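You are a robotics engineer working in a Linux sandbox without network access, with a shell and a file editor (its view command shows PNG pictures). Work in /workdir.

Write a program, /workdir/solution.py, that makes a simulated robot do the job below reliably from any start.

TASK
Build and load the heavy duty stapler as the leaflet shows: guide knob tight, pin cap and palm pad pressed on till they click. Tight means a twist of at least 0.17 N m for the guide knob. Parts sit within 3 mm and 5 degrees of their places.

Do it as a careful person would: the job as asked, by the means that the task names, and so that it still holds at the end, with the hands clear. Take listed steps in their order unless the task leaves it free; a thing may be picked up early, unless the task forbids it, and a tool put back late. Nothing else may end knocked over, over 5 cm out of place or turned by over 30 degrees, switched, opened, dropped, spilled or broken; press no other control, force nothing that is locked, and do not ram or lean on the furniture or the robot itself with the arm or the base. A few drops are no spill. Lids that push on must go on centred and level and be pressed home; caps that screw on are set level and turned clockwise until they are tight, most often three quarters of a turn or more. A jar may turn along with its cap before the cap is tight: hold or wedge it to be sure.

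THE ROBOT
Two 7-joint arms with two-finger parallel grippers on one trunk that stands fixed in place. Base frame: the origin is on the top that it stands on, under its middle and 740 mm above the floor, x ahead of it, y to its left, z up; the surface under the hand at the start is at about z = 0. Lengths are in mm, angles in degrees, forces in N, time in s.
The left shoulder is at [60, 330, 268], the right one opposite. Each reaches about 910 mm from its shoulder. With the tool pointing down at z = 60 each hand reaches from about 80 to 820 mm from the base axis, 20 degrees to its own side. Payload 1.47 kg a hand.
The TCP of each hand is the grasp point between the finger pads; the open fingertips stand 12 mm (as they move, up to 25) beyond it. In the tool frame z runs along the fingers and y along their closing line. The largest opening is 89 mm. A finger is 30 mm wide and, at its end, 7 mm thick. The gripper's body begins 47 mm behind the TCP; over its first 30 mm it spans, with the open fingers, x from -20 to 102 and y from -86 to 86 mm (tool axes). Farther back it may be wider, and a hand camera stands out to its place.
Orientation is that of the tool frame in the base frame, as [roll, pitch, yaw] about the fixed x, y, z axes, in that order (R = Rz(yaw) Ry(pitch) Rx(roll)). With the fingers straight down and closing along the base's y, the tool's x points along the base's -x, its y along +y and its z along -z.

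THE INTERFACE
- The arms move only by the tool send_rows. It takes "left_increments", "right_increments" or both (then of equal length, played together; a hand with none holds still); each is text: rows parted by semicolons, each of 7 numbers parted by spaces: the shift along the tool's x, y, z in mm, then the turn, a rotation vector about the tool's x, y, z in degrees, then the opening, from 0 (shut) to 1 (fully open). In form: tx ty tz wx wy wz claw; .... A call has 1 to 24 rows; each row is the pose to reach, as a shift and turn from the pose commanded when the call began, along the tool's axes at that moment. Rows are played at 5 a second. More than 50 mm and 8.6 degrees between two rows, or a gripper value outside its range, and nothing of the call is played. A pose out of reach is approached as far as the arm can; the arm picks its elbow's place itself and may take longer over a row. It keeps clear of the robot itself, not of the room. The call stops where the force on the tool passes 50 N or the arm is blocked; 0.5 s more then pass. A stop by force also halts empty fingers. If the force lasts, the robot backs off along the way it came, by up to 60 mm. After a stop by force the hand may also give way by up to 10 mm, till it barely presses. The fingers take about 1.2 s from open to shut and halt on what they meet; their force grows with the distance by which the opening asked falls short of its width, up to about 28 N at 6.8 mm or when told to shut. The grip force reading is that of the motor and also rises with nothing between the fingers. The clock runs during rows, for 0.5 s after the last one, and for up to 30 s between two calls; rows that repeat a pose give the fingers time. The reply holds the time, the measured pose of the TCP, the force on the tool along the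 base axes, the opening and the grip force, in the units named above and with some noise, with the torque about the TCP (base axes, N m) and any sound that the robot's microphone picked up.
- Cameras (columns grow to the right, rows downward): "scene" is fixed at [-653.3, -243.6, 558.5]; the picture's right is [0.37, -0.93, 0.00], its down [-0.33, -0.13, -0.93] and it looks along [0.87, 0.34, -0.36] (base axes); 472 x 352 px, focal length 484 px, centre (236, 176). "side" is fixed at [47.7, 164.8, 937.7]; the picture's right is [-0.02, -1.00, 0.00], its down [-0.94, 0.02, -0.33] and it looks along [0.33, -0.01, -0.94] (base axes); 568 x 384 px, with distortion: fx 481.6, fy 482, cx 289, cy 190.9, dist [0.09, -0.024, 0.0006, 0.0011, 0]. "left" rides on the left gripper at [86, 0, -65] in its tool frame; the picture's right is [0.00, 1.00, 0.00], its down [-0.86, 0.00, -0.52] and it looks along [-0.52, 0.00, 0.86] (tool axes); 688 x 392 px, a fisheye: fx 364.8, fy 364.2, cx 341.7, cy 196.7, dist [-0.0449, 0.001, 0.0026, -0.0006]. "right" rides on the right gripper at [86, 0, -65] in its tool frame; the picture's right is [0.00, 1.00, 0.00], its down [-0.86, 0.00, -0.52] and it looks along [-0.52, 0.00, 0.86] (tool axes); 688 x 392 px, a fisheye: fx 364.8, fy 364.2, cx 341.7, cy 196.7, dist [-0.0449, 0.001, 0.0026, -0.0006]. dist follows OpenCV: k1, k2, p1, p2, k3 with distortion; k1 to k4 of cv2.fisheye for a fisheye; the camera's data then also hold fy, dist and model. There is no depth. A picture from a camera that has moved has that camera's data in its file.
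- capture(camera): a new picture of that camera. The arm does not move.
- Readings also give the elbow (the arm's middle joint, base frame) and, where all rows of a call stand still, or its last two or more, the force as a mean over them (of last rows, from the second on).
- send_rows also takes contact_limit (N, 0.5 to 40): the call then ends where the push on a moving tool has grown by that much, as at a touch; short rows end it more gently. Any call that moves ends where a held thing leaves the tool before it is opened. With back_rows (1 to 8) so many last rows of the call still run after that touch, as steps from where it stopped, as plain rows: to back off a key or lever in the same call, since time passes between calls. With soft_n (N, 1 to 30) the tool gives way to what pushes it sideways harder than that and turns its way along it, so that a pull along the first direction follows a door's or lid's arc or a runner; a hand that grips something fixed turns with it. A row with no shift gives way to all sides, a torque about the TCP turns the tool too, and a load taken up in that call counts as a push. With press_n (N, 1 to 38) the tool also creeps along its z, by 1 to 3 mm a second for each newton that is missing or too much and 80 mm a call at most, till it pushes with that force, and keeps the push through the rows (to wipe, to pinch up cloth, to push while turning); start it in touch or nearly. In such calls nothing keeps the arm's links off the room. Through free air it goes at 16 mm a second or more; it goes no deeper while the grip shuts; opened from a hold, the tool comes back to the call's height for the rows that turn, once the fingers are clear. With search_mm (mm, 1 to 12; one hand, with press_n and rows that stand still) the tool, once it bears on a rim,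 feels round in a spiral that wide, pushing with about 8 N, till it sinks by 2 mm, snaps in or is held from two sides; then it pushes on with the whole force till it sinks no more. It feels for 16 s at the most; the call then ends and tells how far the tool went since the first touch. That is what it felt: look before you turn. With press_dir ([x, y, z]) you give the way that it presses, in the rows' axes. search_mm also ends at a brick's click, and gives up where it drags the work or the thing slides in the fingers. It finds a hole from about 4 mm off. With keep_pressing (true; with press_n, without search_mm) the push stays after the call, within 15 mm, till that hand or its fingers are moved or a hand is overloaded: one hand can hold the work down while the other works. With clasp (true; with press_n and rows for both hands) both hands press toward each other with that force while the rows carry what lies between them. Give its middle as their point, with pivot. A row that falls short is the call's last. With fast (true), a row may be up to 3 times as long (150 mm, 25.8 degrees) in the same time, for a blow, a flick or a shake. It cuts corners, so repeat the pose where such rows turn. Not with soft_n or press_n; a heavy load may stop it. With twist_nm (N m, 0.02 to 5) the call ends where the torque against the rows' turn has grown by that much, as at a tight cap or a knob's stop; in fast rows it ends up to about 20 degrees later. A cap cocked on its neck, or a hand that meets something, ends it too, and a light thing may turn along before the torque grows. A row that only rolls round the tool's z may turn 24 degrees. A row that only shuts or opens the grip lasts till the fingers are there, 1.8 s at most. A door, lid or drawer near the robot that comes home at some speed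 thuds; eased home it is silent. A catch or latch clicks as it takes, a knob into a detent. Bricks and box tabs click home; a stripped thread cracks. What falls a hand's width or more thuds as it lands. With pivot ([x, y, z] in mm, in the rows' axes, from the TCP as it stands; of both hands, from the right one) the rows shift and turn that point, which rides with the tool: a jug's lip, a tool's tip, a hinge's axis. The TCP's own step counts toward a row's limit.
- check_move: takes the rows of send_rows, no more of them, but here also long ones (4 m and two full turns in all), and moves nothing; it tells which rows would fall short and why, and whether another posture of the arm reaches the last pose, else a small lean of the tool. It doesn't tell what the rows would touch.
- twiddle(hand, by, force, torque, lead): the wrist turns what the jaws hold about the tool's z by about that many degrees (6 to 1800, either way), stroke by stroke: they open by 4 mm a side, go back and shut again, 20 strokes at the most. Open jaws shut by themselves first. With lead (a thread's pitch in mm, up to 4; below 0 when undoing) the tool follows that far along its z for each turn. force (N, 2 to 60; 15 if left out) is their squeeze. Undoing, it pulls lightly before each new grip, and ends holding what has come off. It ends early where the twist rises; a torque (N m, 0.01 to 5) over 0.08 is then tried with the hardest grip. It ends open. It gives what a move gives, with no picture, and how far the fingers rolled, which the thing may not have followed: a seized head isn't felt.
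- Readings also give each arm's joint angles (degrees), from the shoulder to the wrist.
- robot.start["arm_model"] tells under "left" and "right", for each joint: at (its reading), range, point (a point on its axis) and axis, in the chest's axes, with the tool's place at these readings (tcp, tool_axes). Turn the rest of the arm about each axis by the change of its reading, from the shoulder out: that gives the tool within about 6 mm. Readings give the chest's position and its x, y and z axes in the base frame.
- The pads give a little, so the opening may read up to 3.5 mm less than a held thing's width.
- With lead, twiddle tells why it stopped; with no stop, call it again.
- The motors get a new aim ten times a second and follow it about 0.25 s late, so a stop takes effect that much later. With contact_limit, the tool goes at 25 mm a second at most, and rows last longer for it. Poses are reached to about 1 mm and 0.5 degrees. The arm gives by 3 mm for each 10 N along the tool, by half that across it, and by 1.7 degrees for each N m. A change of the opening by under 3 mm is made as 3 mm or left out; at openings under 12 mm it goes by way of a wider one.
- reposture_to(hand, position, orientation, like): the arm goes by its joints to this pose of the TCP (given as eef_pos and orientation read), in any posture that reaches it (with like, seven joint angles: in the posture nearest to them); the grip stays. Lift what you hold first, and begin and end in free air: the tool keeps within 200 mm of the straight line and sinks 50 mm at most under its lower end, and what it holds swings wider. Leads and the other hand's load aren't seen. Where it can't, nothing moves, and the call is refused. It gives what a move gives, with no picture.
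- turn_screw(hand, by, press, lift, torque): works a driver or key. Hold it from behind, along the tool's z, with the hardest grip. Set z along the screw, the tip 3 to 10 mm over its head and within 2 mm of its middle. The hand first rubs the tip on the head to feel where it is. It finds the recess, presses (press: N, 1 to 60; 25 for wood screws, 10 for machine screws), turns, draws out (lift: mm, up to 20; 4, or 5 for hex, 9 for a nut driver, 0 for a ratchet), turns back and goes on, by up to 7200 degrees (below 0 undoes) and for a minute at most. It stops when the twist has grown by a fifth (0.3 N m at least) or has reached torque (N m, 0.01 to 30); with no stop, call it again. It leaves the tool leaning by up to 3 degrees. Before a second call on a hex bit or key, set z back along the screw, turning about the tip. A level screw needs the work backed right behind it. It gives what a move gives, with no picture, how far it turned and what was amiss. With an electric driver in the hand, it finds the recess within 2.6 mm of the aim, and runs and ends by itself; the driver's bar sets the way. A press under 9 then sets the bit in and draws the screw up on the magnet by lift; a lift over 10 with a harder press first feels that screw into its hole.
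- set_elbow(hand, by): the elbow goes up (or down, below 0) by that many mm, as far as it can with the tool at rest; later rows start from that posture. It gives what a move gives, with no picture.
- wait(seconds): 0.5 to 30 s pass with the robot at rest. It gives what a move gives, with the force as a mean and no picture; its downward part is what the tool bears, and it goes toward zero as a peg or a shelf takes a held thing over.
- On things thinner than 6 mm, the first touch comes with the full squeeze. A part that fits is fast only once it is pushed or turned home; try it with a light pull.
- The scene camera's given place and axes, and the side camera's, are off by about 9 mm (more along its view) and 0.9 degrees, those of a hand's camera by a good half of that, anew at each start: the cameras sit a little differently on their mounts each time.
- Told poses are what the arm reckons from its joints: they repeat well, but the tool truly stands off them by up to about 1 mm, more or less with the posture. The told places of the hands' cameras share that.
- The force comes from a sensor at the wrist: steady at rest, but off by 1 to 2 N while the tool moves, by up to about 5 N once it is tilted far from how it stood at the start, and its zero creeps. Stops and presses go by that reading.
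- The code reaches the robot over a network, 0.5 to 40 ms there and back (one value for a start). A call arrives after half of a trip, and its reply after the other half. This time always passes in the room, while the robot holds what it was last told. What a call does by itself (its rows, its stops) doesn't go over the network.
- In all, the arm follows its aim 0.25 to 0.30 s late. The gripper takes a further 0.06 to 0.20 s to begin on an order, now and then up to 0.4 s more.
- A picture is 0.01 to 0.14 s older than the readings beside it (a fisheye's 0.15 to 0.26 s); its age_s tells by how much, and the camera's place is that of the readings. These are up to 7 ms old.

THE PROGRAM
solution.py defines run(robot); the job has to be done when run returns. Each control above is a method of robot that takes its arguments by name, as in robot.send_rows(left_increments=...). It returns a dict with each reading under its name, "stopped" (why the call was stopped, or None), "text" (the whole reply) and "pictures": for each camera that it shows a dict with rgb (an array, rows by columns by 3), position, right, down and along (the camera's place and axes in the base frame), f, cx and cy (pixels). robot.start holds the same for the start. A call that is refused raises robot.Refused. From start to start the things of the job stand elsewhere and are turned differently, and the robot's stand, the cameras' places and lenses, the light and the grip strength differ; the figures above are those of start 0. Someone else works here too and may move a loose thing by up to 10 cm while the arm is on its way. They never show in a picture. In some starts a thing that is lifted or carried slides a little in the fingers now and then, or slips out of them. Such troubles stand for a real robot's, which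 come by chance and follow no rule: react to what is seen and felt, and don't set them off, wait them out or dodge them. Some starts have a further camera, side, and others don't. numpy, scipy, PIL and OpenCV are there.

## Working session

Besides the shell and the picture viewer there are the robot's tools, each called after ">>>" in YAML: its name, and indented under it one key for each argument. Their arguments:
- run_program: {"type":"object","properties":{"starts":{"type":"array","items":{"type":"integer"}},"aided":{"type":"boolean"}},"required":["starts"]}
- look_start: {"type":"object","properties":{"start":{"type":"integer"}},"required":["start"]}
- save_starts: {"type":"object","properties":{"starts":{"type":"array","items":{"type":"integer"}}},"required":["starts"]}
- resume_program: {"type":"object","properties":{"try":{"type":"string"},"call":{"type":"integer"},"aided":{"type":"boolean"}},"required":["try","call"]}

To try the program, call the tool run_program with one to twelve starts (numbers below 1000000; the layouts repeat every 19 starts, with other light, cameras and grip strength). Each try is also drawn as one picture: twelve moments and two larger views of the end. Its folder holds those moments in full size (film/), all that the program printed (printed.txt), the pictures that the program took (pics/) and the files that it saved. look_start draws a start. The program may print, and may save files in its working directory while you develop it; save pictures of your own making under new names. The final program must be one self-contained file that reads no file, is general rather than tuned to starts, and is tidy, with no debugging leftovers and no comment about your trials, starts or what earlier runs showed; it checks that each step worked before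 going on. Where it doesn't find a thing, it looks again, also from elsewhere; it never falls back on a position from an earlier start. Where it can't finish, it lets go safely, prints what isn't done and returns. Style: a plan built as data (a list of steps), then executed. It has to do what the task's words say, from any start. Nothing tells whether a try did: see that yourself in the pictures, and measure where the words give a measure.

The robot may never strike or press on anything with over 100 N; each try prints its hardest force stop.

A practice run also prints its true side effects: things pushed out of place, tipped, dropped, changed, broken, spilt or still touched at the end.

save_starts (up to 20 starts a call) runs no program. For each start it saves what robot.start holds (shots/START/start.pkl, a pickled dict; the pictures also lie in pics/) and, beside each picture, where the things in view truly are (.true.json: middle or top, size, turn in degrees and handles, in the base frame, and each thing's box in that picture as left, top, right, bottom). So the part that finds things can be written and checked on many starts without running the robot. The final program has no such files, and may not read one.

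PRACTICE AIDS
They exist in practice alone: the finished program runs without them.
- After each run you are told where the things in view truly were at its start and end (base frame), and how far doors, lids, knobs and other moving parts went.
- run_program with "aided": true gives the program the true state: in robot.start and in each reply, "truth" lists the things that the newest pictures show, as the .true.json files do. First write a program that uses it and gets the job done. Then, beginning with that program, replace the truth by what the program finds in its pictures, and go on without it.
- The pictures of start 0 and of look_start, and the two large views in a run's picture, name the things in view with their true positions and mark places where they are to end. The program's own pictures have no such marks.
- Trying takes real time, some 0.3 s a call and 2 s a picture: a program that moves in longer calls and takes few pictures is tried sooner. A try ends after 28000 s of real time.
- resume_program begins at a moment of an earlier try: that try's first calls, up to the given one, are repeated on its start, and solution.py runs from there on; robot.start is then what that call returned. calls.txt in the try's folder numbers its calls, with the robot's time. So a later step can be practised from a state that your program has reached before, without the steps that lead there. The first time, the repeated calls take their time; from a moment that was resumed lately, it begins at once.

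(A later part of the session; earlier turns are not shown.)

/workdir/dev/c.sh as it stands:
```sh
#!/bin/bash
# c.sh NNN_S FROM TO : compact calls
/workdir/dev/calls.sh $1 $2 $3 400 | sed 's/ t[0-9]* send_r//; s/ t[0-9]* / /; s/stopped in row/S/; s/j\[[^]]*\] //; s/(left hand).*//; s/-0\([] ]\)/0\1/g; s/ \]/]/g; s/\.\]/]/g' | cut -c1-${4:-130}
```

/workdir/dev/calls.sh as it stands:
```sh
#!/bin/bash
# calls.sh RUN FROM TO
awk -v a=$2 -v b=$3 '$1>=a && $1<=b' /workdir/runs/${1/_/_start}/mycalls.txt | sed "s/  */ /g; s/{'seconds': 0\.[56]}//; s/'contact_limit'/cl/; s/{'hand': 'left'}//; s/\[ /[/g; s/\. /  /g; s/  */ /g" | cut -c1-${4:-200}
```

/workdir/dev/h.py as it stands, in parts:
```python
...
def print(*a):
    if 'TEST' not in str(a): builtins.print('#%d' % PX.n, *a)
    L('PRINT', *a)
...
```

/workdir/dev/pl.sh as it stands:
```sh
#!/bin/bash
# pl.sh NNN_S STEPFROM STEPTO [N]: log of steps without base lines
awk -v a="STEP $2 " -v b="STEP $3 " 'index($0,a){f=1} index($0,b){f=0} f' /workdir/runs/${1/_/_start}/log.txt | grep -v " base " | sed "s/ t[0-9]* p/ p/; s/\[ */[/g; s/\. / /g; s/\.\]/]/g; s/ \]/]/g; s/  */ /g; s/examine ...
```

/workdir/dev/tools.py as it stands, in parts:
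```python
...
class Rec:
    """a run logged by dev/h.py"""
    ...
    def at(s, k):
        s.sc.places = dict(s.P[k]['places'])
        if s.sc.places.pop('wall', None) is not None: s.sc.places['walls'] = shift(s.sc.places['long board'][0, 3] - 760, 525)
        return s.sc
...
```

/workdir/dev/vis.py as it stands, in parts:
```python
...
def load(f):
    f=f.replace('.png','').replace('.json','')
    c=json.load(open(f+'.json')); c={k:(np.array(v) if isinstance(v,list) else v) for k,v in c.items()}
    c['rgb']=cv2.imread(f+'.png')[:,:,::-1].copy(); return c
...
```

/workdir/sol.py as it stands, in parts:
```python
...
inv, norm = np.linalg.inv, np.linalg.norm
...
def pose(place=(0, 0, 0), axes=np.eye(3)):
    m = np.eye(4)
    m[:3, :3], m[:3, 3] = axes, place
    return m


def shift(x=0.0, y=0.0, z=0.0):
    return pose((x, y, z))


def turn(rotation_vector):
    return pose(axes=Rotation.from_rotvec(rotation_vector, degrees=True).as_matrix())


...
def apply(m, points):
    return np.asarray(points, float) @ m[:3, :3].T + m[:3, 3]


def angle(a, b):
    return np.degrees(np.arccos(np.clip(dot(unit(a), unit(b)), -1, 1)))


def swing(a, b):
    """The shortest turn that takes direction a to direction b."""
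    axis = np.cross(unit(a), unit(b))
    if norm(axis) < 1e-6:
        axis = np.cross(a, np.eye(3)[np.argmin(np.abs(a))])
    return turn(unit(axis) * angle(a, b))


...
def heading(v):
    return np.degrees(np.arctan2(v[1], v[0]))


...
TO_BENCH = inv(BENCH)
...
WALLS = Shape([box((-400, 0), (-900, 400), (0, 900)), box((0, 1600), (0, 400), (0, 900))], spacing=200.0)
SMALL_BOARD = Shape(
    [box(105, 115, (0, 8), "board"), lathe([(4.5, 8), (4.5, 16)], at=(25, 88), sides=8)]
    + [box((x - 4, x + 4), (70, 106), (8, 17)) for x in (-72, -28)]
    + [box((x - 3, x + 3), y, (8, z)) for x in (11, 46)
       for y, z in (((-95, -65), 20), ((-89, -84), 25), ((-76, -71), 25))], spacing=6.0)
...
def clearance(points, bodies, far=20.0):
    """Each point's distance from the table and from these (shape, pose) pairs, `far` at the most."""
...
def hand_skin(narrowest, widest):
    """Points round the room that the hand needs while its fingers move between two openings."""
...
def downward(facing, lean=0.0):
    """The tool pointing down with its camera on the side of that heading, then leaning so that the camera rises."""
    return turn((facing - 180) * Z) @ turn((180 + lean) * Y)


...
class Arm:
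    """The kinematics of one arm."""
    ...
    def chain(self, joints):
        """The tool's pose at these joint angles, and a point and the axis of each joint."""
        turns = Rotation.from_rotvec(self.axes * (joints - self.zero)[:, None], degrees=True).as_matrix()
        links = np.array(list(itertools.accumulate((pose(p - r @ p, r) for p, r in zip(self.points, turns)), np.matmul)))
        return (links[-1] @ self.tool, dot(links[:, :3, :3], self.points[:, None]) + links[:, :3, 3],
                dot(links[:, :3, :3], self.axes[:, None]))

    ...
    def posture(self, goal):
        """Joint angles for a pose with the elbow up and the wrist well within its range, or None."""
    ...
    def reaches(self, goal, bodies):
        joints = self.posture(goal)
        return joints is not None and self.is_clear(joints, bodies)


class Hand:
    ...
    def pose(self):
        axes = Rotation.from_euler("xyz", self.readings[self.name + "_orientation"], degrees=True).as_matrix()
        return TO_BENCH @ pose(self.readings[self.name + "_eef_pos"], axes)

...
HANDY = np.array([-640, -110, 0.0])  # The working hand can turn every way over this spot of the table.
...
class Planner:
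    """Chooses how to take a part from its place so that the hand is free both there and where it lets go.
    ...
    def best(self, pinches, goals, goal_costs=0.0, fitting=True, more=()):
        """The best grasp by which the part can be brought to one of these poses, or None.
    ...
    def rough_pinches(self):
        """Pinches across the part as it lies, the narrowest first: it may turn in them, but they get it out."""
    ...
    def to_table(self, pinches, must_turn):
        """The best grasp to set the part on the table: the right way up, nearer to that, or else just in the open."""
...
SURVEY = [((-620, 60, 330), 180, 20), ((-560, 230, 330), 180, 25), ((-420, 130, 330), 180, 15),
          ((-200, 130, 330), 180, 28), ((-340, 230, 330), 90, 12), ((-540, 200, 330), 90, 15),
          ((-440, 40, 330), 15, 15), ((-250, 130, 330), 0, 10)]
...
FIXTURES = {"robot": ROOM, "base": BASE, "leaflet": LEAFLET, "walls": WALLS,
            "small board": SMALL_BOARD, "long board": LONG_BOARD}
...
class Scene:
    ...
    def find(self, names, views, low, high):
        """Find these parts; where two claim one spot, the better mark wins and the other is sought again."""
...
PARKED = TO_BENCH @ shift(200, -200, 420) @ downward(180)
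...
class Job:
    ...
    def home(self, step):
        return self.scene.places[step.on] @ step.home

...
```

View /workdir/pics/a.png

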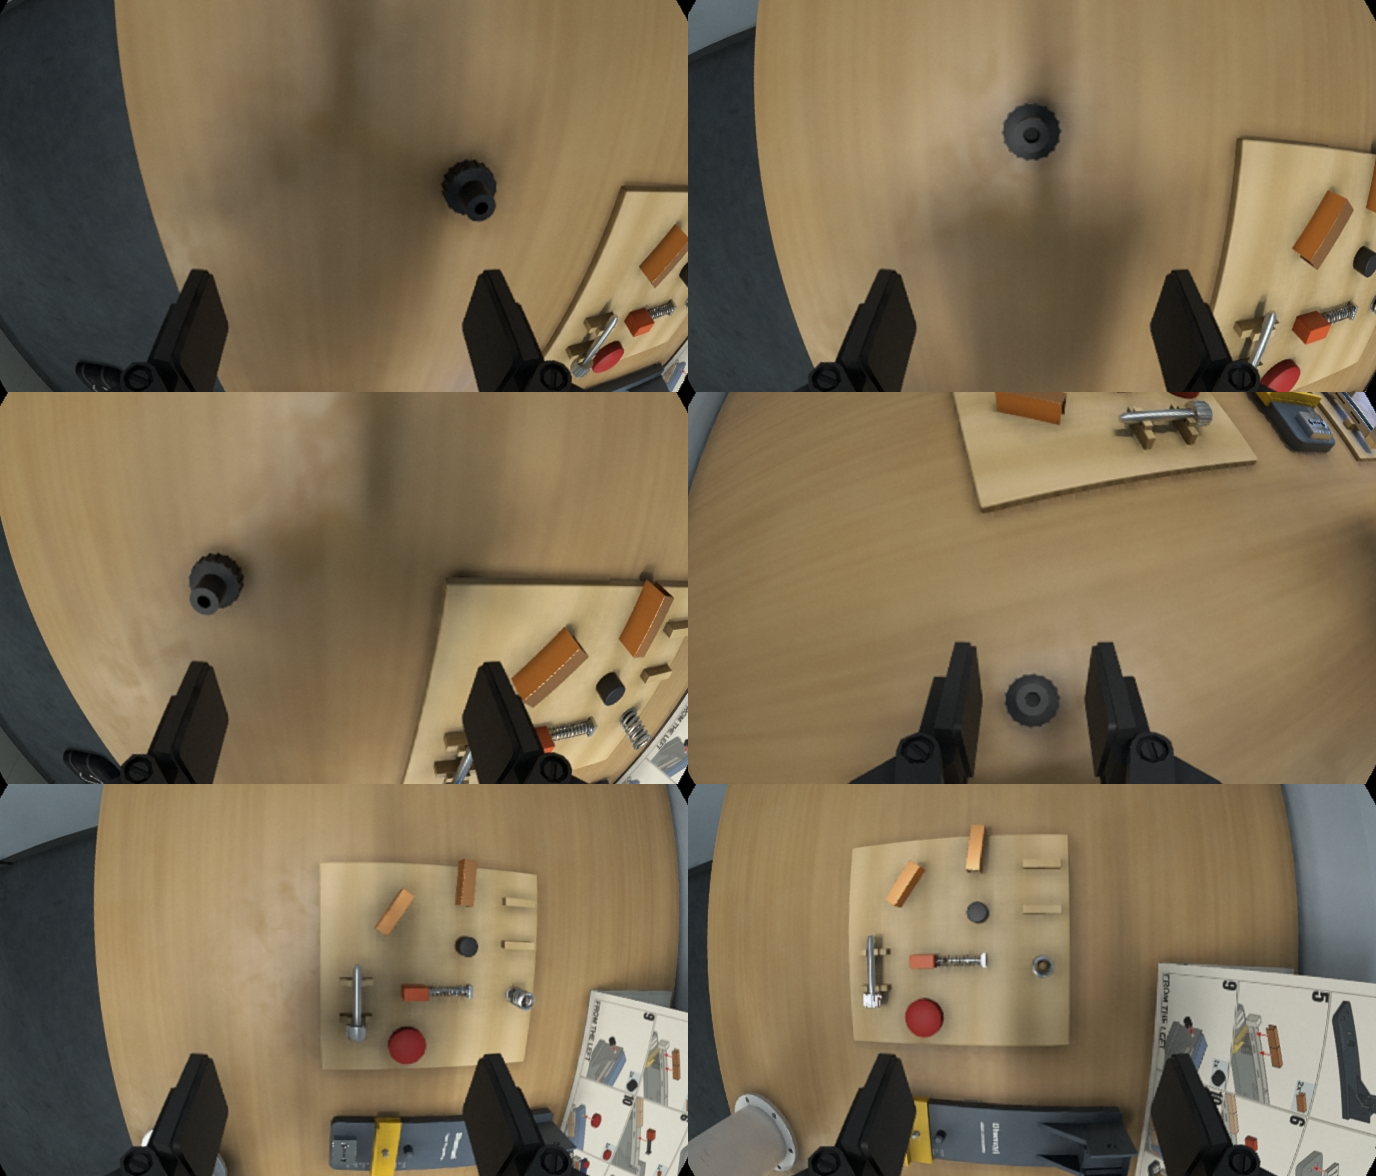

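```bash
cd /workdir && cat dev/g3.py; dev/py <<'E'
import pickle,glob
for d in sorted(glob.glob('/workdir/runs/042_*')):
    st=pickle.load(open(d+'/state_3.pkl','rb')); P=st['scene'][0]
    print(d[-4:], 'walls',P['walls'][:3,3].round(), 'sb',P['small board'][:3,3].round(),'leaf',P['leaflet'][:3,3].round())
print(SMALL_BOARD.low,SMALL_BOARD.high,WALLS.low,WALLS.high)
arm=Arm(st['start'],'left')
bodies=[(FIXTURES[n],P[n]) for n in FIXTURES]
hs=hand_skin(25,39)[::3]
for y in (-110,-70,-30,10,50):
    row=[]
    for x in (-760,-720,-680,-640,-600,-560,-520):
        n=0
        for f in range(0,360,45):
            for l in (-50,-30,30,50):
                T=pose((x,y,32))@downward(f,l)
                n+= clearance(apply(T,hs),bodies,2).min()>1 and arm.reaches(T,bodies) and arm.reaches(shift(z=100)@T,bodies)
        row.append(n)
    print(y,row)
E
```

```text
from tools import *
def ori(T): return 'f%d l%d' % (heading(T[:3, 0]) % 360, round(angle(T[:3, 2], -Z)*np.sign(T[2, 0] + 1e-3)))
r=Rec('031_17')
def case(n,xy,up,yaw,z=0):
    st=STEP[n]; sc=r.at(r.find(n,'locate')[-1]); B=sc.places['base']; lie=turn(yaw*Z)@swing(up,Z); P=B@shift(*xy,z-apply(lie,st.shape.corners)[:,2].min())@lie
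    pl=Planner(r.hand.arm,st.shape,P,sc.bodies(n),[]); t=time.time(); k='fit'
    g=pl.best(st.pinches,sc.places[st.on]@pose(st.way[-1])@st.home@pl.twins)
    if not g: k='table'; g=pl.to_table(st.pinches,False)
    if not g: k='rough'; g=pl.to_table(pl.rough_pinches(),False)
    print(n,xy,up,yaw,z,'->',k,g and 'c%d w%d %s>%s tilt%d drop%d'%(g.cost,g.width,ori(P@g.tool),ori(g.goal@g.tool),angle(g.goal[:3,:3]@st.shape.ups[0],Z),apply(g.goal,st.shape.corners)[:,2].min()),'%.0fs'%(time.time()-t),flush=True)
C=[('pin cap',(-49,90),Y,a) for a in (0,30,60,90)]+[('magazine',(-55,0),u,0) for u in (X,-X,-Z)]+[('lever',(-75,0),u,0) for u in (X,-X,(0,-.11,-1))]+[('guide knob',(0,-20),(0,.93,.36),a,18) for a in (0,90)]+[('palm pad',(-56,-110),-Z,0),('palm pad',(56,-110),Z,0),('hinge pin',(46,110),Y,0),('hinge pin',(75,110),Y,90,8),('pusher',(22,0),X,0,18),('rear strip',(-20,-10),X,10,18),('rear strip',(44,-10),-Z,0),('pin cap',(-60,0),-Z,0),('anvil',(-70,0),-Z,0),('return spring',(0,-20),Y,80,18)]
H=(-280,-260)
C+=[(n,H,u,a) for n,us in (('lever',(X,-X,(0,-.11,-1))),('magazine',(X,-X,-Z)),('guide knob',(Z,-Z)),('paper guide',(Y,(0,-.44,-.9))),('anvil',(-Z,Y)),('palm pad',(-Z,Y)),('pusher',(X,-Z)),('rear strip',(X,-Z)),('pin cap',(Z,-Z))) for u in us for a in ((0,90) if STEP[n].shape.long else (30,))]
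C=[c for c in C if c[1]==H or c[0]=="lever"]
for c in C[int(sys.argv[1])::2]:
    if len(sys.argv)<3 or re.search(sys.argv[2],c[0]): case(*c)
1229 walls [-935.  520.    0.] sb [-535.  115.    0.] leaf [-370.  412.   -0.]
2104 walls [-935.  520.    0.] sb [-535.  114.    0.] leaf [-397.  423.   -0.]
2111 walls [-935.  520.    0.] sb [-535.  116.    0.] leaf [-327.  422.   -0.]
2116 walls [-935.  520.    0.] sb [-565.  115.    0.] leaf [-363.  416.   -0.]
2119 walls [-930.  515.    0.] sb [-535.  114.    0.] leaf [-297.  413.   -0.]
2136 walls [-935.  520.    0.] sb [-535.  115.    0.] leaf [-340.  424.   -0.]
2144 walls [-930.  515.    0.] sb [-513.  122.    0.] leaf [-353.  413.   -0.]
2164 walls [-935.  520.    0.] sb [-535.  115.    0.] leaf [-314.  425.   -0.]
2169 walls [-935.  520.    0.] sb [-535.  115.    0.] leaf [-287.  418.   -0.]
2189 walls [-935.  520.    0.] sb [-535.  115.    0.] leaf [-315.  414.   -0.]
2209 walls [-935.  520.    0.] sb [-535.  115.    0.] leaf [-297.  419.   -0.]
2229 walls [-935.  520.    0.] sb [-536.  115.    0.] leaf [-344.  414.   -0.]
[-105. -115.    0.] [105. 115.  25.] [-400. -900.    0.] [1600.  400.  900.]
-110 [np.int64(16), np.int64(16), np.int64(15), np.int64(13), np.int64(12), np.int64(9), np.int64(9)]
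-70 [np.int64(16), np.int64(16), np.int64(18), np.int64(14), np.int64(10), np.int64(10), np.int64(9)]
-30 [np.int64(16), np.int64(18), np.int64(18), np.int64(17), np.int64(12), np.int64(10), np.int64(9)]
10 [np.int64(17), np.int64(18), np.int64(18), np.int64(1), np.int64(0), np.int64(0), np.int64(0)]
50 [np.int64(16), np.int64(17), np.int64(16), np.int64(0), np.int64(0), np.int64(0), np.int64(0)]
```

```bash
cd /workdir && cat > dev/g4.py <<'E'
from tools import *
import sol
def ori(T): return 'f%d l%d' % (heading(T[:3, 0]) % 360, round(angle(T[:3, 2], -Z)*np.sign(T[2, 0] + 1e-3)))
r=Rec('042_2169')
def case(n,xy,up,yaw):
    HANDY[:2]=xy
    st=STEP[n]; sc=r.at(r.find(n,'locate')[-1]); lie=turn(yaw*Z)@swing(up,Z); P=shift(*xy,-apply(lie,st.shape.corners)[:,2].min())@lie
    pl=Planner(r.hand.arm,st.shape,P,sc.bodies(n),[]); k='fit'
    g=pl.best(st.pinches,sc.places[st.on]@pose(st.way[-1])@st.home@pl.twins)
    if not g: k='table'; g=pl.to_table(st.pinches,False)
    if not g: k='rough'; g=pl.to_table(pl.rough_pinches(),False)
    return '%-34s'%(k+' '+str(g and 'c%d %s>%s t%d'%(g.cost,ori(P@g.tool),ori(g.goal@g.tool),angle(g.goal[:3,:3]@st.shape.ups[0],Z))))
C=[(n,u,a) for n,us in (('guide knob',(Z,-Z,(0,.93,.36))),('paper guide',(Y,(0,-.44,-.9))),('anvil',(-Z,Y)),('palm pad',(-Z,Y)),('pusher',(X,-Z)),('rear strip',(X,-Z)),('pin cap',(Z,-Z)),('return spring',(Y,))) for u in us for a in (30,)]
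for n,u,a in C[int(sys.argv[1])::2]:
    print('%-8s %-14s'%(n[-7:],np.round(u,1)),*[case(n,xy,u,a) for xy in ((-640,-110),(-730,20),(-735,100))],flush=True)
E
cat dev/p2.sh; dev/p2.sh g4.py
```

```text
#!/bin/bash
# p2.sh "script args" RUNNO : runs the script on all starts of that run, 2 at a time
export OMP_NUM_THREADS=1 OPENBLAS_NUM_THREADS=1; cd /workdir/dev; c="$1"; shift
for r in "$@"; do ls -d ../runs/${r}_*; done | sed 's#.*/##; s/start//' | xargs -P2 -n1 python3 $c 2>&1
Traceback (most recent call last):
  File "/workdir/dev/g4.py", line 14, in <module>
    for n,u,a in C[int(sys.argv[1])::2]:
                       ~~~~~~~~^^^
IndexError: list index out of range
```

```bash
cd /workdir/dev && export OMP_NUM_THREADS=1 OPENBLAS_NUM_THREADS=1; (python3 g4.py 0 > /tmp/a0 2>&1 & python3 g4.py 1 > /tmp/a1 2>&1; wait); cat /tmp/a0 /tmp/a1 | sort | sed 's/  */ /g'
```

```text
 spring [0. 1. 0.] table c61 f120 l-40>f90 l50 t179 fit c57 f119 l50>f128 l-40 t0 fit c57 f119 l50>f128 l-40 t0 
alm pad [-0. -0. -1.] table c111 f140 l-40>f90 l50 t89 table c111 f140 l-40>f90 l50 t89 table c111 f120 l-40>f90 l50 t89 
alm pad [0. 1. 0.] fit c60 f142 l53>f89 l-40 t0 fit c46 f120 l50>f89 l-40 t0 fit c46 f120 l50>f89 l-40 t0 
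anvil [-0. -0. -1.] table c201 f120 l-40>f90 l50 t89 table c190 f119 l50>f135 l-28 t101 table c190 f119 l50>f135 l-28 t101
anvil [0. 1. 0.] table c137 f300 l-30>f90 l48 t12 table c122 f300 l-30>f90 l60 t0 table c122 f300 l-30>f90 l60 t0 
de knob [-0. -0. -1.] table c364 f79 l50>f135 l-37 t92 table c274 f99 l60>f135 l-39 t80 table c275 f99 l60>f90 l-39 t80 
de knob [0. 0.9 0.4] table c33 f120 l29>f135 l-40 t0 table c33 f120 l29>f135 l-40 t0 table c34 f120 l29>f90 l-40 t0 
de knob [0. 0. 1.] fit c0 f139 l0>f128 l0 t0 fit c0 f139 l0>f128 l0 t0 fit c0 f139 l0>f128 l0 t0 
pin cap [-0. -0. -1.] table c191 f140 l-40>f90 l50 t89 table c166 f99 l60>f135 l-30 t89 table c166 f99 l60>f135 l-30 t89 
pin cap [0. 0. 1.] fit c46 f139 l40>f167 l-51 t89 fit c46 f119 l40>f167 l-51 t89 fit c46 f119 l40>f167 l-51 t89 
pusher [-0. -0. -1.] table c168 f210 l-40>f89 l50 t89 table c144 f210 l-30>f89 l60 t89 table c144 f210 l-30>f89 l60 t89 
pusher [1. 0. 0.] table c191 f210 l-30>f89 l48 t11 table c165 f210 l-20>f89 l58 t11 table c165 f210 l-20>f89 l58 t11 
r guide [ 0. -0.4 -0.9] table c438 f300 l-36>f90 l44 t125 table c297 f300 l-36>f90 l56 t113 table c297 f300 l-36>f90 l56 t113 
r guide [0. 1. 0.] table c99 f119 l40>f135 l-38 t12 table c74 f300 l-30>f90 l60 t0 table c74 f300 l-30>f90 l60 t0 
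r strip [-0. -0. -1.] table c169 f210 l-40>f89 l50 t89 table c150 f210 l-30>f89 l60 t89 table c150 f210 l-30>f89 l60 t89 
r strip [1. 0. 0.] table c114 f210 l-40>f89 l50 t0 table c113 f210 l-30>f89 l60 t0 table c113 f210 l-30>f89 l60 t0 
```

```bash
cd /workdir/dev && export OMP_NUM_THREADS=1 OPENBLAS_NUM_THREADS=1; python3 - <<'E'
s=open('g4.py').read()
a=s.index('C=[');b=s.index('for n,u,a in C')
s=s[:a]+"C=[(n,u,a) for n,us in (('lever',(X,-X,(0,-.11,-1))),('magazine',(X,-X,-Z))) for u in us for a in (0,180)]\n"+s[b:].replace("((-640,-110),(-730,20),(-735,100))","((-735,60),)").replace("np.round(u,1))","np.round(u,1)),a")
open('g5.py','w').write(s)
E
(python3 g5.py 0 > /tmp/a0 2>&1 & python3 g5.py 1 > /tmp/a1 2>&1; wait); cat /tmp/a0 /tmp/a1 | sort | sed 's/  */ /g';  (python3 g3.py 0 'lever|maga' > /tmp/a0 2>&1 & python3 g3.py 1 'lever|maga' > /tmp/a1 2>&1; wait); cat /tmp/a0 /tmp/a1 | sort | sed 's/  */ /g'
```

```text
agazine [-0. -0. -1.] 0 table c229 f90 l-30>f122 l78 t89 
agazine [-0. -0. -1.] 180 table c229 f89 l-30>f122 l78 t89 
agazine [-1. -0. -0.] 0 table c309 f180 l10>f66 l-81 t24 
agazine [-1. -0. -0.] 180 table c181 f180 l-10>f180 l68 t12 
agazine [1. 0. 0.] 0 table c308 f180 l-10>f113 l81 t24 
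agazine [1. 0. 0.] 180 table c311 f180 l10>f248 l-81 t24 
lever [ 0. -0.1 -1. ] 0 table c208 f5 l-40>f225 l50 t89 
lever [ 0. -0.1 -1. ] 180 table c206 f183 l-31>f225 l60 t89 
lever [-1. -0. -0.] 0 fit c150 f95 l-10>f78 l-91 t0 
lever [-1. -0. -0.] 180 fit c156 f95 l10>f258 l91 t0 
lever [1. 0. 0.] 0 fit c139 f84 l-10>f98 l-91 t0 
lever [1. 0. 0.] 180 fit c146 f264 l-10>f98 l-91 t0 
lever (-280, -260) (0, -0.11, -1) 0 0 -> table c202 w12 f176 l-40>f225 l50 tilt89 drop0 5s
lever (-280, -260) (0, -0.11, -1) 90 0 -> table c199 w12 f96 l-40>f89 l50 tilt89 drop0 5s
lever (-280, -260) [-1. -0. -0.] 0 0 -> fit c140 w14 f97 l0>f91 l-90 tilt0 drop57 0s
lever (-280, -260) [-1. -0. -0.] 90 0 -> fit c141 w14 f187 l0>f91 l-90 tilt0 drop57 0s
lever (-280, -260) [1. 0. 0.] 0 0 -> fit c131 w14 f85 l0>f91 l-90 tilt0 drop57 0s
lever (-280, -260) [1. 0. 0.] 90 0 -> fit c130 w14 f175 l0>f91 l-90 tilt0 drop57 0s
lever (-75, 0) (0, -0.11, -1) 0 0 -> table c202 w12 f176 l-40>f225 l50 tilt89 drop0 14s
lever (-75, 0) [-1. -0. -0.] 0 0 -> fit c140 w14 f97 l0>f91 l-90 tilt0 drop57 0s
lever (-75, 0) [1. 0. 0.] 0 0 -> fit c131 w14 f85 l0>f91 l-90 tilt0 drop57 0s
magazine (-280, -260) [-0. -0. -1.] 0 0 -> table c229 w22 f91 l-30>f147 l78 tilt89 drop0 5s
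magazine (-280, -260) [-0. -0. -1.] 90 0 -> table c229 w22 f181 l-30>f147 l78 tilt89 drop0 5s
magazine (-280, -260) [-1. -0. -0.] 0 0 -> table c308 w13 f181 l10>f156 l-81 tilt24 drop0 3s
magazine (-280, -260) [-1. -0. -0.] 90 0 -> table c199 w13 f91 l-10>f270 l68 tilt12 drop0 3s
magazine (-280, -260) [1. 0. 0.] 0 0 -> table c181 w13 f181 l-10>f89 l68 tilt11 drop0 3s
magazine (-280, -260) [1. 0. 0.] 90 0 -> table c189 w13 f271 l-10>f89 l68 tilt11 drop0 3s
```

```bash
cd /workdir && ls runs/042_start2119/film; dev/py <<'E'
import pickle
st=pickle.load(open('/workdir/runs/042_start2119/state_3.pkl','rb'))
L,R=Arm(st['start'],'left'),Arm(st['start'],'right')
print('surveys',st['scene'][2])
jr=R.posture(PARKED); print(jr.round(),PARKED[:3,3]); print(R.chain(jr)[1].round())
for j in ([38,-20,7,133,-14,68,94],[73,-7,1,123,-24,82,127],[161,-34,-72,120,-46,101,149]):
    t,p,a=L.chain(np.array(j,float)); print(t[:3,3].round(),t[:3,2].round(2),t[:3,0].round(2)); print(p[3:].round().tolist())
mount=st['scene'][3]
for k in range(0,15):
    aside = apply(turn(130 * k * Z), (-50, 0, 25)) * min(k, 1)
    eye,f,l=SURVEY[3]
    tool=pose(eye+aside) @ downward(f, l) @ pose(-mount[:3, 3]); j=L.posture(tool)
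    print(k,tool[:3,3].round(), None if j is None else (j.round(), L.chain(j)[1][5].round()))
E
grep -c survey runs/042_start2119/log.txt; grep -n "survey" runs/042_start2119/log.txt | cut -c1-40 | head -16
```

```text
00_0s.png
01_75s.png
02_155s.png
03_243s.png
04_489s.png
05_744s.png
06_1022s.png
07_1258s.png
08_1723s.png
09_2131s.png
10_2772s.png
11_2961s.png
surveys 14
[  43.  -50.    0.  124.    0.  106. -137.] [  0.   282.84 420.  ]
[[191. 276. 268.]
 [191. 276. 268.]
 [416. 268. 455.]
 [382. 269. 496.]
 [ 76. 280. 667.]
 [ 76. 280. 667.]
 [ -0. 283. 570.]]
[-328.  178.  257.] [-0.26 -0.01 -0.96] [-0.96  0.02  0.26]
[[-263.0, -241.0, 561.0], [-268.0, 104.0, 498.0], [-268.0, 104.0, 498.0], [-288.0, 179.0, 402.0]]
[-183.  173.  245.] [-0.49 -0.04 -0.87] [-0.87 -0.    0.49]
[[-267.0, -177.0, 565.0], [-102.0, 122.0, 485.0], [-102.0, 122.0, 485.0], [-110.0, 179.0, 376.0]]
[-183.  169.  243.] [-0.48 -0.06 -0.87] [-0.87 -0.01  0.48]
[[-389.0, -80.0, 520.0], [-120.0, 143.0, 492.0], [-120.0, 143.0, 492.0], [-111.0, 177.0, 373.0]]
0 [-153.  131.  222.] (array([ 81., -12.,  -0., 131., -23.,  79., 134.]), array([-83.,  76., 464.]))
1 [-121.   93.  247.] (array([ 89., -14.,  -0., 129., -20.,  86., 139.]), array([-55.,  43., 491.]))
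2 [-144.  180.  247.] (array([ 79.,  -4.,  -0., 119., -23.,  82., 130.]), array([-71., 122., 488.]))
3 [-196.  106.  247.] (array([ 78., -22.,  -0., 137., -24.,  82., 130.]), array([-123.,   47.,  487.]))
4 [-106.  114.  247.] (array([ 88.,  -9.,  -0., 124., -20.,  85., 138.]), array([-40.,  63., 491.]))
5 [-170.  178.  247.] (array([ 76.,  -7.,  -0., 123., -24.,  80., 128.]), array([-95., 118., 487.]))
6 [-178.   88.  247.] (array([ 82., -23.,  -0., 137., -22.,  84., 133.]), array([-108.,   32.,  489.]))
7 [-104.  140.  247.] (array([ 86.,  -6.,  -0., 121., -21.,  85., 136.]), array([-36.,  87., 490.]))
8 [-191.  163.  247.] (array([ 74., -12.,  -0., 128., -25.,  80., 127.]), array([-115.,  102.,  486.]))
9 [-153.   81.  247.] (array([ 87., -21.,  -1., 135., -21.,  85., 136.]), array([-86.,  29., 490.]))
10 [-115.  163.  247.] (array([ 83.,  -3.,  -0., 118., -22.,  84., 134.]), array([-45., 108., 489.]))
11 [-202.  140.  247.] (array([ 75., -17.,  -0., 132., -25.,  80., 127.]), array([-126.,   79.,  486.]))
12 [-128.   88.  247.] (array([ 89., -16.,  -0., 131., -20.,  86., 138.]), array([-62.,  37., 491.]))
13 [-136.  178.  247.] (array([ 80.,  -4.,  -0., 119., -23.,  82., 131.]), array([-64., 121., 488.]))
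14 [-200.  114.  247.] (array([ 77., -21.,  -0., 136., -24.,  82., 129.]), array([-126.,   55.,  487.]))
15
5:#69 t111 p16 survey missing [] cpu 112
30:#262 t393 p48 survey missing [] cpu 1
36:#372 t545 p74 survey missing ['guide 
38:#400 t588 p81 survey missing [] cpu 1
42:#443 t648 p91 survey missing ['guide 
44:#474 t690 p99 survey missing ['guide 
49:#566 t817 p121 survey missing ['guide
51:#593 t854 p128 survey missing ['guide
54:#626 t902 p136 survey missing [] cpu 
60:#731 t1043 p161 survey missing ['guid
62:#758 t1086 p168 survey missing ['guid
65:#792 t1134 p176 survey missing ['guid
67:#820 t1179 p183 survey missing ['guid
100:#1096 t1575 p234 survey missing [] c
115:#1279 t1900 p268 survey missing ['gu
```

```bash
cd /workdir && dev/pl.sh 042_2189 5 8 40 | cut -c1-170 | grep -v " base "; dev/c.sh 042_2189 652 676 120; dev/pl.sh 042_2144 5 8 40 | cut -c1-170 | grep -v " base "
```

```text
#521 p62 STEP 5 front strip
#534 p65 ex front strip 0.78 [54 44 0] [-550.5 103.5 18] err[0.3 1 -0] 
#534 p65 grasp c4 w13/27 f82 l0>f96 l0
#547 p67 load slid 0.8 err[0.5 0.4 0.6] w12.8
#549 p67 adv at [-0.1 -0 -0.3]
#550 p67 adv at [0.5 0.5 -0.2]
#551 p67 adv at [0.2 0.1 0.8]
#570 p70 ex front strip 0.78 [55 34 0] [-340.1 42 66.7] err[0.1 0.3 -0.3] tilt 1/0 HOME [0.6 -0.1 0.3] 0.2
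#570 p70 STEP 6 rear strip
#583 p73 ex rear strip 0.70 [53 30 0] [-605.7 60.4 18.3] err[0.3 0.3 0.3] 
#583 p73 grasp c6 w13/27 f209 l0>f96 l1
#594 p75 load slid 0.6 err[0 -0.2 0.7] w12.8
#596 p75 adv at [-0.1 0.4 -0.5]
#597 p75 adv at [-0 -0.6 0.2]
#598 p75 adv at [-0.5 0.3 1.1]
#615 p78 ex rear strip 0.84 [57 20 0] [-345.9 87.3 66.7] err[0.6 -0.4 -0.3] HOME [-0.1 0.3 0.7] 0.5
#615 p78 STEP 7 pusher
#627 p81 ex pusher 0.90 [48 81 0] [-608.3 126.4 18.9] err[1.2 0.6 -0.1] 
#627 p81 grasp c12 w13/27 f285 l0>f96 l0
#642 p83 load slid 0.6 err[0.1 0.7 0.8] w12.8
#644 p83 adv at [0.6 -0.1 -0.2]
#645 p83 adv at [0.1 0.6 -0.2]
#648 p84 load slid 0.4 err[0.7 0 0.9] w12.8
#707 p84 PRINT pusher: it catches 2 mm short
#733 p87 ex pusher 0.95 [53 80 0] [-608.5 127.4 18.6] err[0.4 0.8 -0.4] 
#796 p99 ex magazine 0.74 [49 11 0] [-352.2 136.9 64.1] err[-0.1 -0.2 0.1] HOME [-0.3 -1.4 -0.2] 0.1
#796 p99 ex front strip 0.76 [48 48 0] [-339.9 40 66.9] err[0.9 0.4 -0.1] HOME [0.3 -0.2 -0.1] 0.3
#796 p99 ex rear strip 0.89 [51 52 0] [-345.7 84.3 66.9] err[0.1 0.1 -0.1] HOME [-0 -1 -0.1] 0.1
#811 p102 ex pusher 0.92 [50 80 0] [-608.5 127.3 18.7] err[0.3 0.7 -0.3] 
#811 p102 grasp c12 w13/27 f285 l0>f97 l0
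#826 p104 load slid 0.3 err[0.6 -0.1 0.3] w12.8
#828 p104 adv at [-0.1 0.3 -0.2]
#829 p104 adv at [0 -0.3 -0.6]
#830 p104 adv at [-0.1 0.3 -0]
#846 p107 ex pusher 0.89 [49 40 0] [-353 144.2 67.4] err[0.5 -0 0.4] tilt 1/0 HOME [-0.4 1.1 0.4] 0.0
652 {cl: 4} [-349.9 123.8 94] f[-0.5 0.4 0.4] t[-4 -7 1] w12.8 S 5 
653 [-349.9 124 94] f[-0.4 -0.3 2.9] t[-11 -8 2] w12.8 
654 [-350.2 124 94] f[0 -0.7 5.1] t[-11 -13 2] w12.8 
655 [-350.2 124.1 93.9] f[0.4 -0.5 6.9] t[-18 -13 2] w12.8 
656 [-349.9 124.2 93.9] f[-1.8 -0.5 6.7] t[-18 -1 0] w12.8 
657 [-350.4 123 93.9] f[-0.6 1.7 2.6] t[-5 -8 2] w12.8 
658 [-350.4 123.1 93.9] f[-0.7 1.1 1.4] t[-5 -11 2] w12.8 
659 [-350.2 122.9 97] f[-0.8 0.7 0] t[-6 -10 1] w12.8 
660 {cl: 4} [-351.1 123 96.9] f[-0.8 0.4 0.1] t[-4 -8 1] w12.8 
661 {cl: 4} [-351.3 123.5 93.9] f[-0.7 0.4 0.8] t[-8 -15 2] w12.8 S 5 
662 [-351.5 123.2 97] f[-0.9 0.4 0] t[-4 -12 2] w12.8 
663 {cl: 4} [-351.3 124.5 96.8] f[-0.8 0.5 0] t[-6 -11 1] w12.8 
664 {cl: 4} [-351.4 124.6 94] f[-0.6 0.4 0.7] t[-8 -11 1] w12.8 S 7 
665 [-351.6 124.2 97] f[-1 0.4 0] t[-5 -16 1] w12.8 
666 {cl: 4} [-350.3 125 96.6] f[-1.2 -0.1 -0.2] t[-11 -13 2] w12.8 
667 {cl: 4} [-350.4 125.5 94.1] f[-1.1 0.2 0.5] t[-5 -16 1] w12.8 S 6 
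668 [-350.7 125.2 97] f[-1.1 0.4 0.1] t[-5 -12 0] w12.8 
669 {cl: 4} [-349.1 124.1 97.2] f[-2.5 0.6 -0.1] t[-4 -7 11] w12.8 
670 {cl: 4} [-349.2 123.6 93.8] f[-1.3 0.5 0.7] t[-8 -10 6] w12.8 S 6 
671 [-349.2 123.2 96.9] f[-1.3 0.3 0] t[-4 -13 3] w12.8 
672 {cl: 4} [-349.2 123.2 96.9] f[-1.3 0.3 -0.1] t[-4 -16 2] w12.8 
673 {cl: 4} [-349.4 123.2 94.1] f[-0.8 0.6 0.4] t[-4 -16 1] w12.8 S 6 
674 [-349.2 123.1 97] f[-1.1 0.9 -0.1] t[-2 -16 1] w12.8 
675 {cl: 4} [-350.2 122.5 97.1] f[-1 1.3 0.1] t[-1 -22 1] w12.8 
676 {cl: 4} [-350.6 122.6 93.8] f[-0.9 0.4 0.8] t[-6 -16 2] w12.8 S 5 
#526 p62 STEP 5 front strip
#544 p65 ex front strip 0.76 [55 39 0] [-523.8 133.9 17] err[0.2 -1.2 -1] 
#544 p65 grasp c5 w13/27 f200 l0>f93 l0
#555 p67 load slid 1.1 err[0.4 -0.2 -0.3] w12.8
#558 p67 adv at [0.2 -1 0.2]
#559 p67 adv at [-0.1 1 0.3]
#560 p67 adv at [0.4 1 0.3]
#581 p70 ex front strip 0.82 [55 43 0] [-321.5 49.4 66.8] err[0.3 -0.8 -0.2] HOME [0.8 1.6 -0.4] 0.5
#581 p70 STEP 6 rear strip
#596 p73 ex rear strip 0.75 [46 53 0] [-578.3 164.7 17.5] err[0.1 -0.7 -0.5] 
#596 p73 grasp c4 w13/27 f188 l0>f93 l0
#607 p75 load slid 0.0 err[0.4 -1 -0.7] w12.8
#609 p75 adv at [-0.3 0.4 -0]
#610 p75 adv at [0.9 0.1 0.7]
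#611 p75 adv at [0 -0.3 -0.6]
#632 p78 ex rear strip 0.85 [54 29 0] [-324.1 93.4 65.7] err[0.4 -0.6 -1.3] HOME [0.2 -0.1 -0.1] 0.7
#632 p78 STEP 7 pusher
#647 p81 ex pusher 0.90 [48 79 0] [-597.6 64.9 18.3] err[-0.1 -0.8 -0.7] 
#647 p81 grasp c10 w13/27 f13 l0>f93 l1
#661 p83 load slid 0.9 err[-0.1 -0 0.9] tilt 1/0 w12.8
#663 p83 adv at [-0.3 -0.1 0.6]
#664 p83 adv at [0.5 0.2 -0.4]
#667 p84 load slid 0.2 err[0.3 -0 0.7] tilt 1/0 w12.8
#723 p84 PRINT pusher: it catches 2 mm short
#748 p87 ex pusher 0.91 [49 80 0] [-596.9 65.1 17.8] err[0.6 -0.7 -1.2] 
#810 p99 ex magazine 0.70 [48 14 0] [-329 145.6 63.6] err[-0.2 -0.7 -0.4] HOME [-1.4 -0.3 -0.1] 0.5
#810 p99 ex front strip 0.79 [51 47 0] [-323.9 48.2 66.6] err[-0 0.1 -0.4] HOME [-0 0.6 -0.2] 0.4
#810 p99 ex rear strip 0.80 [44 51 0] [-326.9 92.9 66.6] err[-0.2 -0.4 -0.4] HOME [-0.8 0 -0.1] 0.1
#825 p102 ex pusher 0.90 [50 77 0] [-596.8 64.9 18] err[0.7 -0.9 -1] 
#825 p102 grasp c15 w13/27 f14 l0>f92 l0
#839 p104 load slid 1.5 err[0.4 -0.1 1.6] w12.8
#842 p104 adv at [-0.4 -0.1 -0.2]
#843 p104 adv at [0 0.1 -0.2]
#844 p104 adv at [-0.4 -0.1 1.4]
#865 p107 ex pusher 0.89 [49 37 0] [-329.2 150.9 66.8] err[0.4 -0.4 -0.2] HOME [-0.4 -1 0.2] 0.4
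```

```bash
cd /workdir && dev/py <<'E'
import glob,re,collections
for run,k in (('042_2189',84),('042_2144',84)):
    r=Rec(run); p=r.P[k-1]
    print(run,[(t['name'][-8:],apply(TO_BENCH,t['centre']).round(1),t['tilt']) for t in p['truth'] if 'pusher' in t['name'] or 'magaz' in t['name'] or 'strip' in t['name']], 'mag est',p['places']['magazine'][:3,3], angle(p['places']['magazine'][:3,2],Z),(p['tool']@inv(p['grasp']))[:3,3])
S=collections.defaultdict(list)
for f in sorted(glob.glob('/workdir/runs/0[34]2_*/log.txt')):
    step=None;last=None
    for l in open(f):
        w=l.split()
        if 'STEP' in l: step=' '.join(w[5:])
        if ' advance ' in l: last=np.array(re.findall(r'\[([^\]]*)\]',l)[1].split(),float)
        elif last is not None and 'load slid' not in l:
            if 'PRINT' not in l: S[step].append(last)
            last=None
for k,v in S.items():
    v=np.array(v); a=0 if 'pin' in k else 2; print(k,np.sort(v[:,a]))
E
dev/c.sh 042_2136 640 657 120;  dev/pl.sh 042_2136 6 7 12 | cut -c1-170 | grep -v " base "
```

```text
042_2189 [('magazine', array([-352.8,  139.3,   64. ]), 0), ('le strip', array([-346.5,   86.3,   67. ]), 0), ('le strip', array([-340.8,   41. ,   67. ]), 0), ('g pusher', array([-354.3,  145. ,   75. ]), 0)] mag est [-352.03  139.46   63.3 ] 0.46822542851255883 [-353.56  145.01   75.53]
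042_2144 [('magazine', array([-328.1,  147.1,   64. ]), 0), ('le strip', array([-321.7,   48.8,   67. ]), 0), ('le strip', array([-324.6,   94. ,   67. ]), 0), ('g pusher', array([-328.1,  152.7,   68. ]), 0)] mag est [-327.49  146.23   62.87] 0.5348119570913668 [-327.79  152.72   68.5 ]
anvil [-1.  -0.8 -0.3 -0.1  0.   0.2  0.2  0.2  0.2  0.3  0.3  0.4  0.4  0.4  0.5  0.5  0.5  0.6  0.7  0.7  0.7  0.7  0.7  1.   1.1]
paper guide [-0.2 -0.1  0.1  0.3  0.3  0.4  0.5  0.5  0.5  0.6  0.7  0.7  0.7  0.7  0.8  0.8  0.8  1.   1.   1.1  1.1  1.2  1.2  1.7]
guide knob [0.3 0.3 0.4 0.4 0.4 0.5 0.5 0.6 0.6 0.6 0.7 0.7 0.7 0.8 0.8 0.8 0.8 0.9 0.9 1.  1.  1.2]
return spring [-1.5 -1.  -0.9 -0.8 -0.7 -0.7 -0.6 -0.5 -0.4 -0.4 -0.4 -0.4 -0.3 -0.3  0.   0.   0.   0.1  0.2  0.4  0.7  0.8  1. ]
magazine [-1.  -0.3 -0.2 -0.1 -0.   0.1  0.2  0.2  0.2  0.2  0.3  0.3  0.4  0.4  0.5  0.5  0.6  0.6  0.7  0.8  0.9  1.1  1.4]
front strip [-0.4 -0.3 -0.1 -0.1 -0.1  0.1  0.2  0.3  0.3  0.3  0.4  0.4  0.4  0.5  0.5  0.6  0.6  0.6  0.7  0.7  0.7  0.8  0.9]
rear strip [-0.6 -0.1 -0.   0.1  0.2  0.6  0.7  0.7  0.7  0.7  0.8  0.8  0.9  0.9  1.   1.   1.   1.1  1.1  1.1  1.3  1.6  1.6]
pusher [-0.  -0.   0.   0.3  0.3  0.3  0.3  0.4  0.5  0.5  0.5  0.6  0.6  0.6  0.6  0.8  0.8  0.9  1.1  1.1  1.4  1.4  1.8]
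lever [-1.6 -1.3 -1.3 -1.2 -1.2 -1.2 -1.1 -1.  -0.9 -0.9 -0.8 -0.8 -0.8 -0.7 -0.7 -0.6 -0.6 -0.6 -0.6 -0.5 -0.3  0.8  1.3]
hinge pin [0.1 0.1 0.2 0.2 0.4 0.4 0.5 0.5 0.5 0.6 0.6 0.6 0.6 0.7 0.7 0.8 0.9 0.9 0.9 0.9 0.9 1.  1.1 1.2]
pin cap [0.1 0.3 0.5 0.8 0.8 0.9 0.9 1.1 1.2 1.3 1.3 1.3 1.4 1.6 1.6 1.9 1.9 2.1 2.2 2.2 2.2 2.3]
palm pad [-0.7 -0.6 -0.6 -0.5 -0.5 -0.4 -0.4 -0.4 -0.3 -0.3 -0.3 -0.3 -0.3 -0.3 -0.2 -0.2 -0.1 -0.1 -0.1 -0.   0.1]
640 repost [-612.3 53.4 119.9] f[0.7 0.4 -0.6] t[-6 11 -1] w26.9 
641 wait [-612.2 53.6 119.9] f[0.7 0.3 -0.9] t[-6 9 -1] w26.9 
642 [-611.8 53.6 79.4] f[0.6 0.4 -0.8] t[-8 11 0] w26.9 
643 wait [-611.9 53.7 79.6] f[0.6 0.5 -0.7] t[-9 8 0] w26.9 
645 {cl: 5} [-612.1 53 43.7] f[0.6 0.3 -0.7] t[-4 11 -1] w26.9 
646 [-612.1 53 43.7] f[0.7 0.2 -0.7] t[-4 9 -1] w12.9 
647 {cl: 9} [-612.1 52.9 64] f[0.7 0.3 -0.9] t[-5 12 -3] w12.9 
648 [-409.6 109.7 143.1] f[0.4 0 -0.8] t[0 7 -2] w12.9 
649 [-354.4 102.2 128] f[0.8 0.6 -0.9] t[-5 13 -1] w12.9 
650 wait [-354.5 102.3 128.1] f[0.8 0.4 -0.8] t[-6 13 -1] w12.9 
652 [-355.2 103.3 135.5] f[0.8 0.3 -0.8] t[-4 13 -1] w12.9 
653 wait [-355.2 103.2 135.4] f[0.8 0.3 -1] t[-5 13 -1] w12.9 
654 {cl: 4} [-354.7 103 103.5] f[0.6 0.5 -1] t[-5 9 -1] w12.9 
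655 {cl: 4} [-355.7 101 103.5] f[0.6 0.3 -0.9] t[-6 8 -1] w12.9 
656 {cl: 4} [-355 100.3 95.2] f[0.6 0.5 -0.8] t[-6 10 -1] w12.9 
657 {cl: 9} [-354.1 100 115.2] f[0.7 0.3 -0.9] t[-3 11 -1] w12.9 
#623 p76 STEP 6 rear strip
#637 p79 ex rear strip 0.73 [54 34 0] [-612 53.5 17.6] err[-0.3 0.4 -0.4] 
#637 p79 grasp c7 w13/27 f47 l0>f87 l0
#651 p81 load slid 7.0 err[0.7 1.1 -7] tilt 1/1 w12.9
#654 p81 adv at [0.3 -0.3 -0]
#655 p81 adv at [-0.8 0.6 -0]
#656 p81 PRINT rear strip: there is nothing for it to rest on
#680 p84 ex rear strip 0.66 [49 30 0] [-612.3 53.7 17.9] err[0.1 -0 -0.1] 
#749 p96 ex magazine 0.72 [48 13 0] [-352.9 153.1 64.1] err[-0 -0.3 0.1] HOME [0.8 -1.1 -0.2] 0.3
#749 p96 ex front strip 0.72 [48 40 1] [-356.3 55.1 66.7] err[0.1 -0.1 -0.3] HOME [0.8 -0.6 -0.2] 0.2
#763 p99 ex rear strip 0.65 [48 29 0] [-612.3 53.6 18] err[0 -0.1 -0] 
#763 p99 grasp c7 w13/27 f48 l0>f87 l0
```

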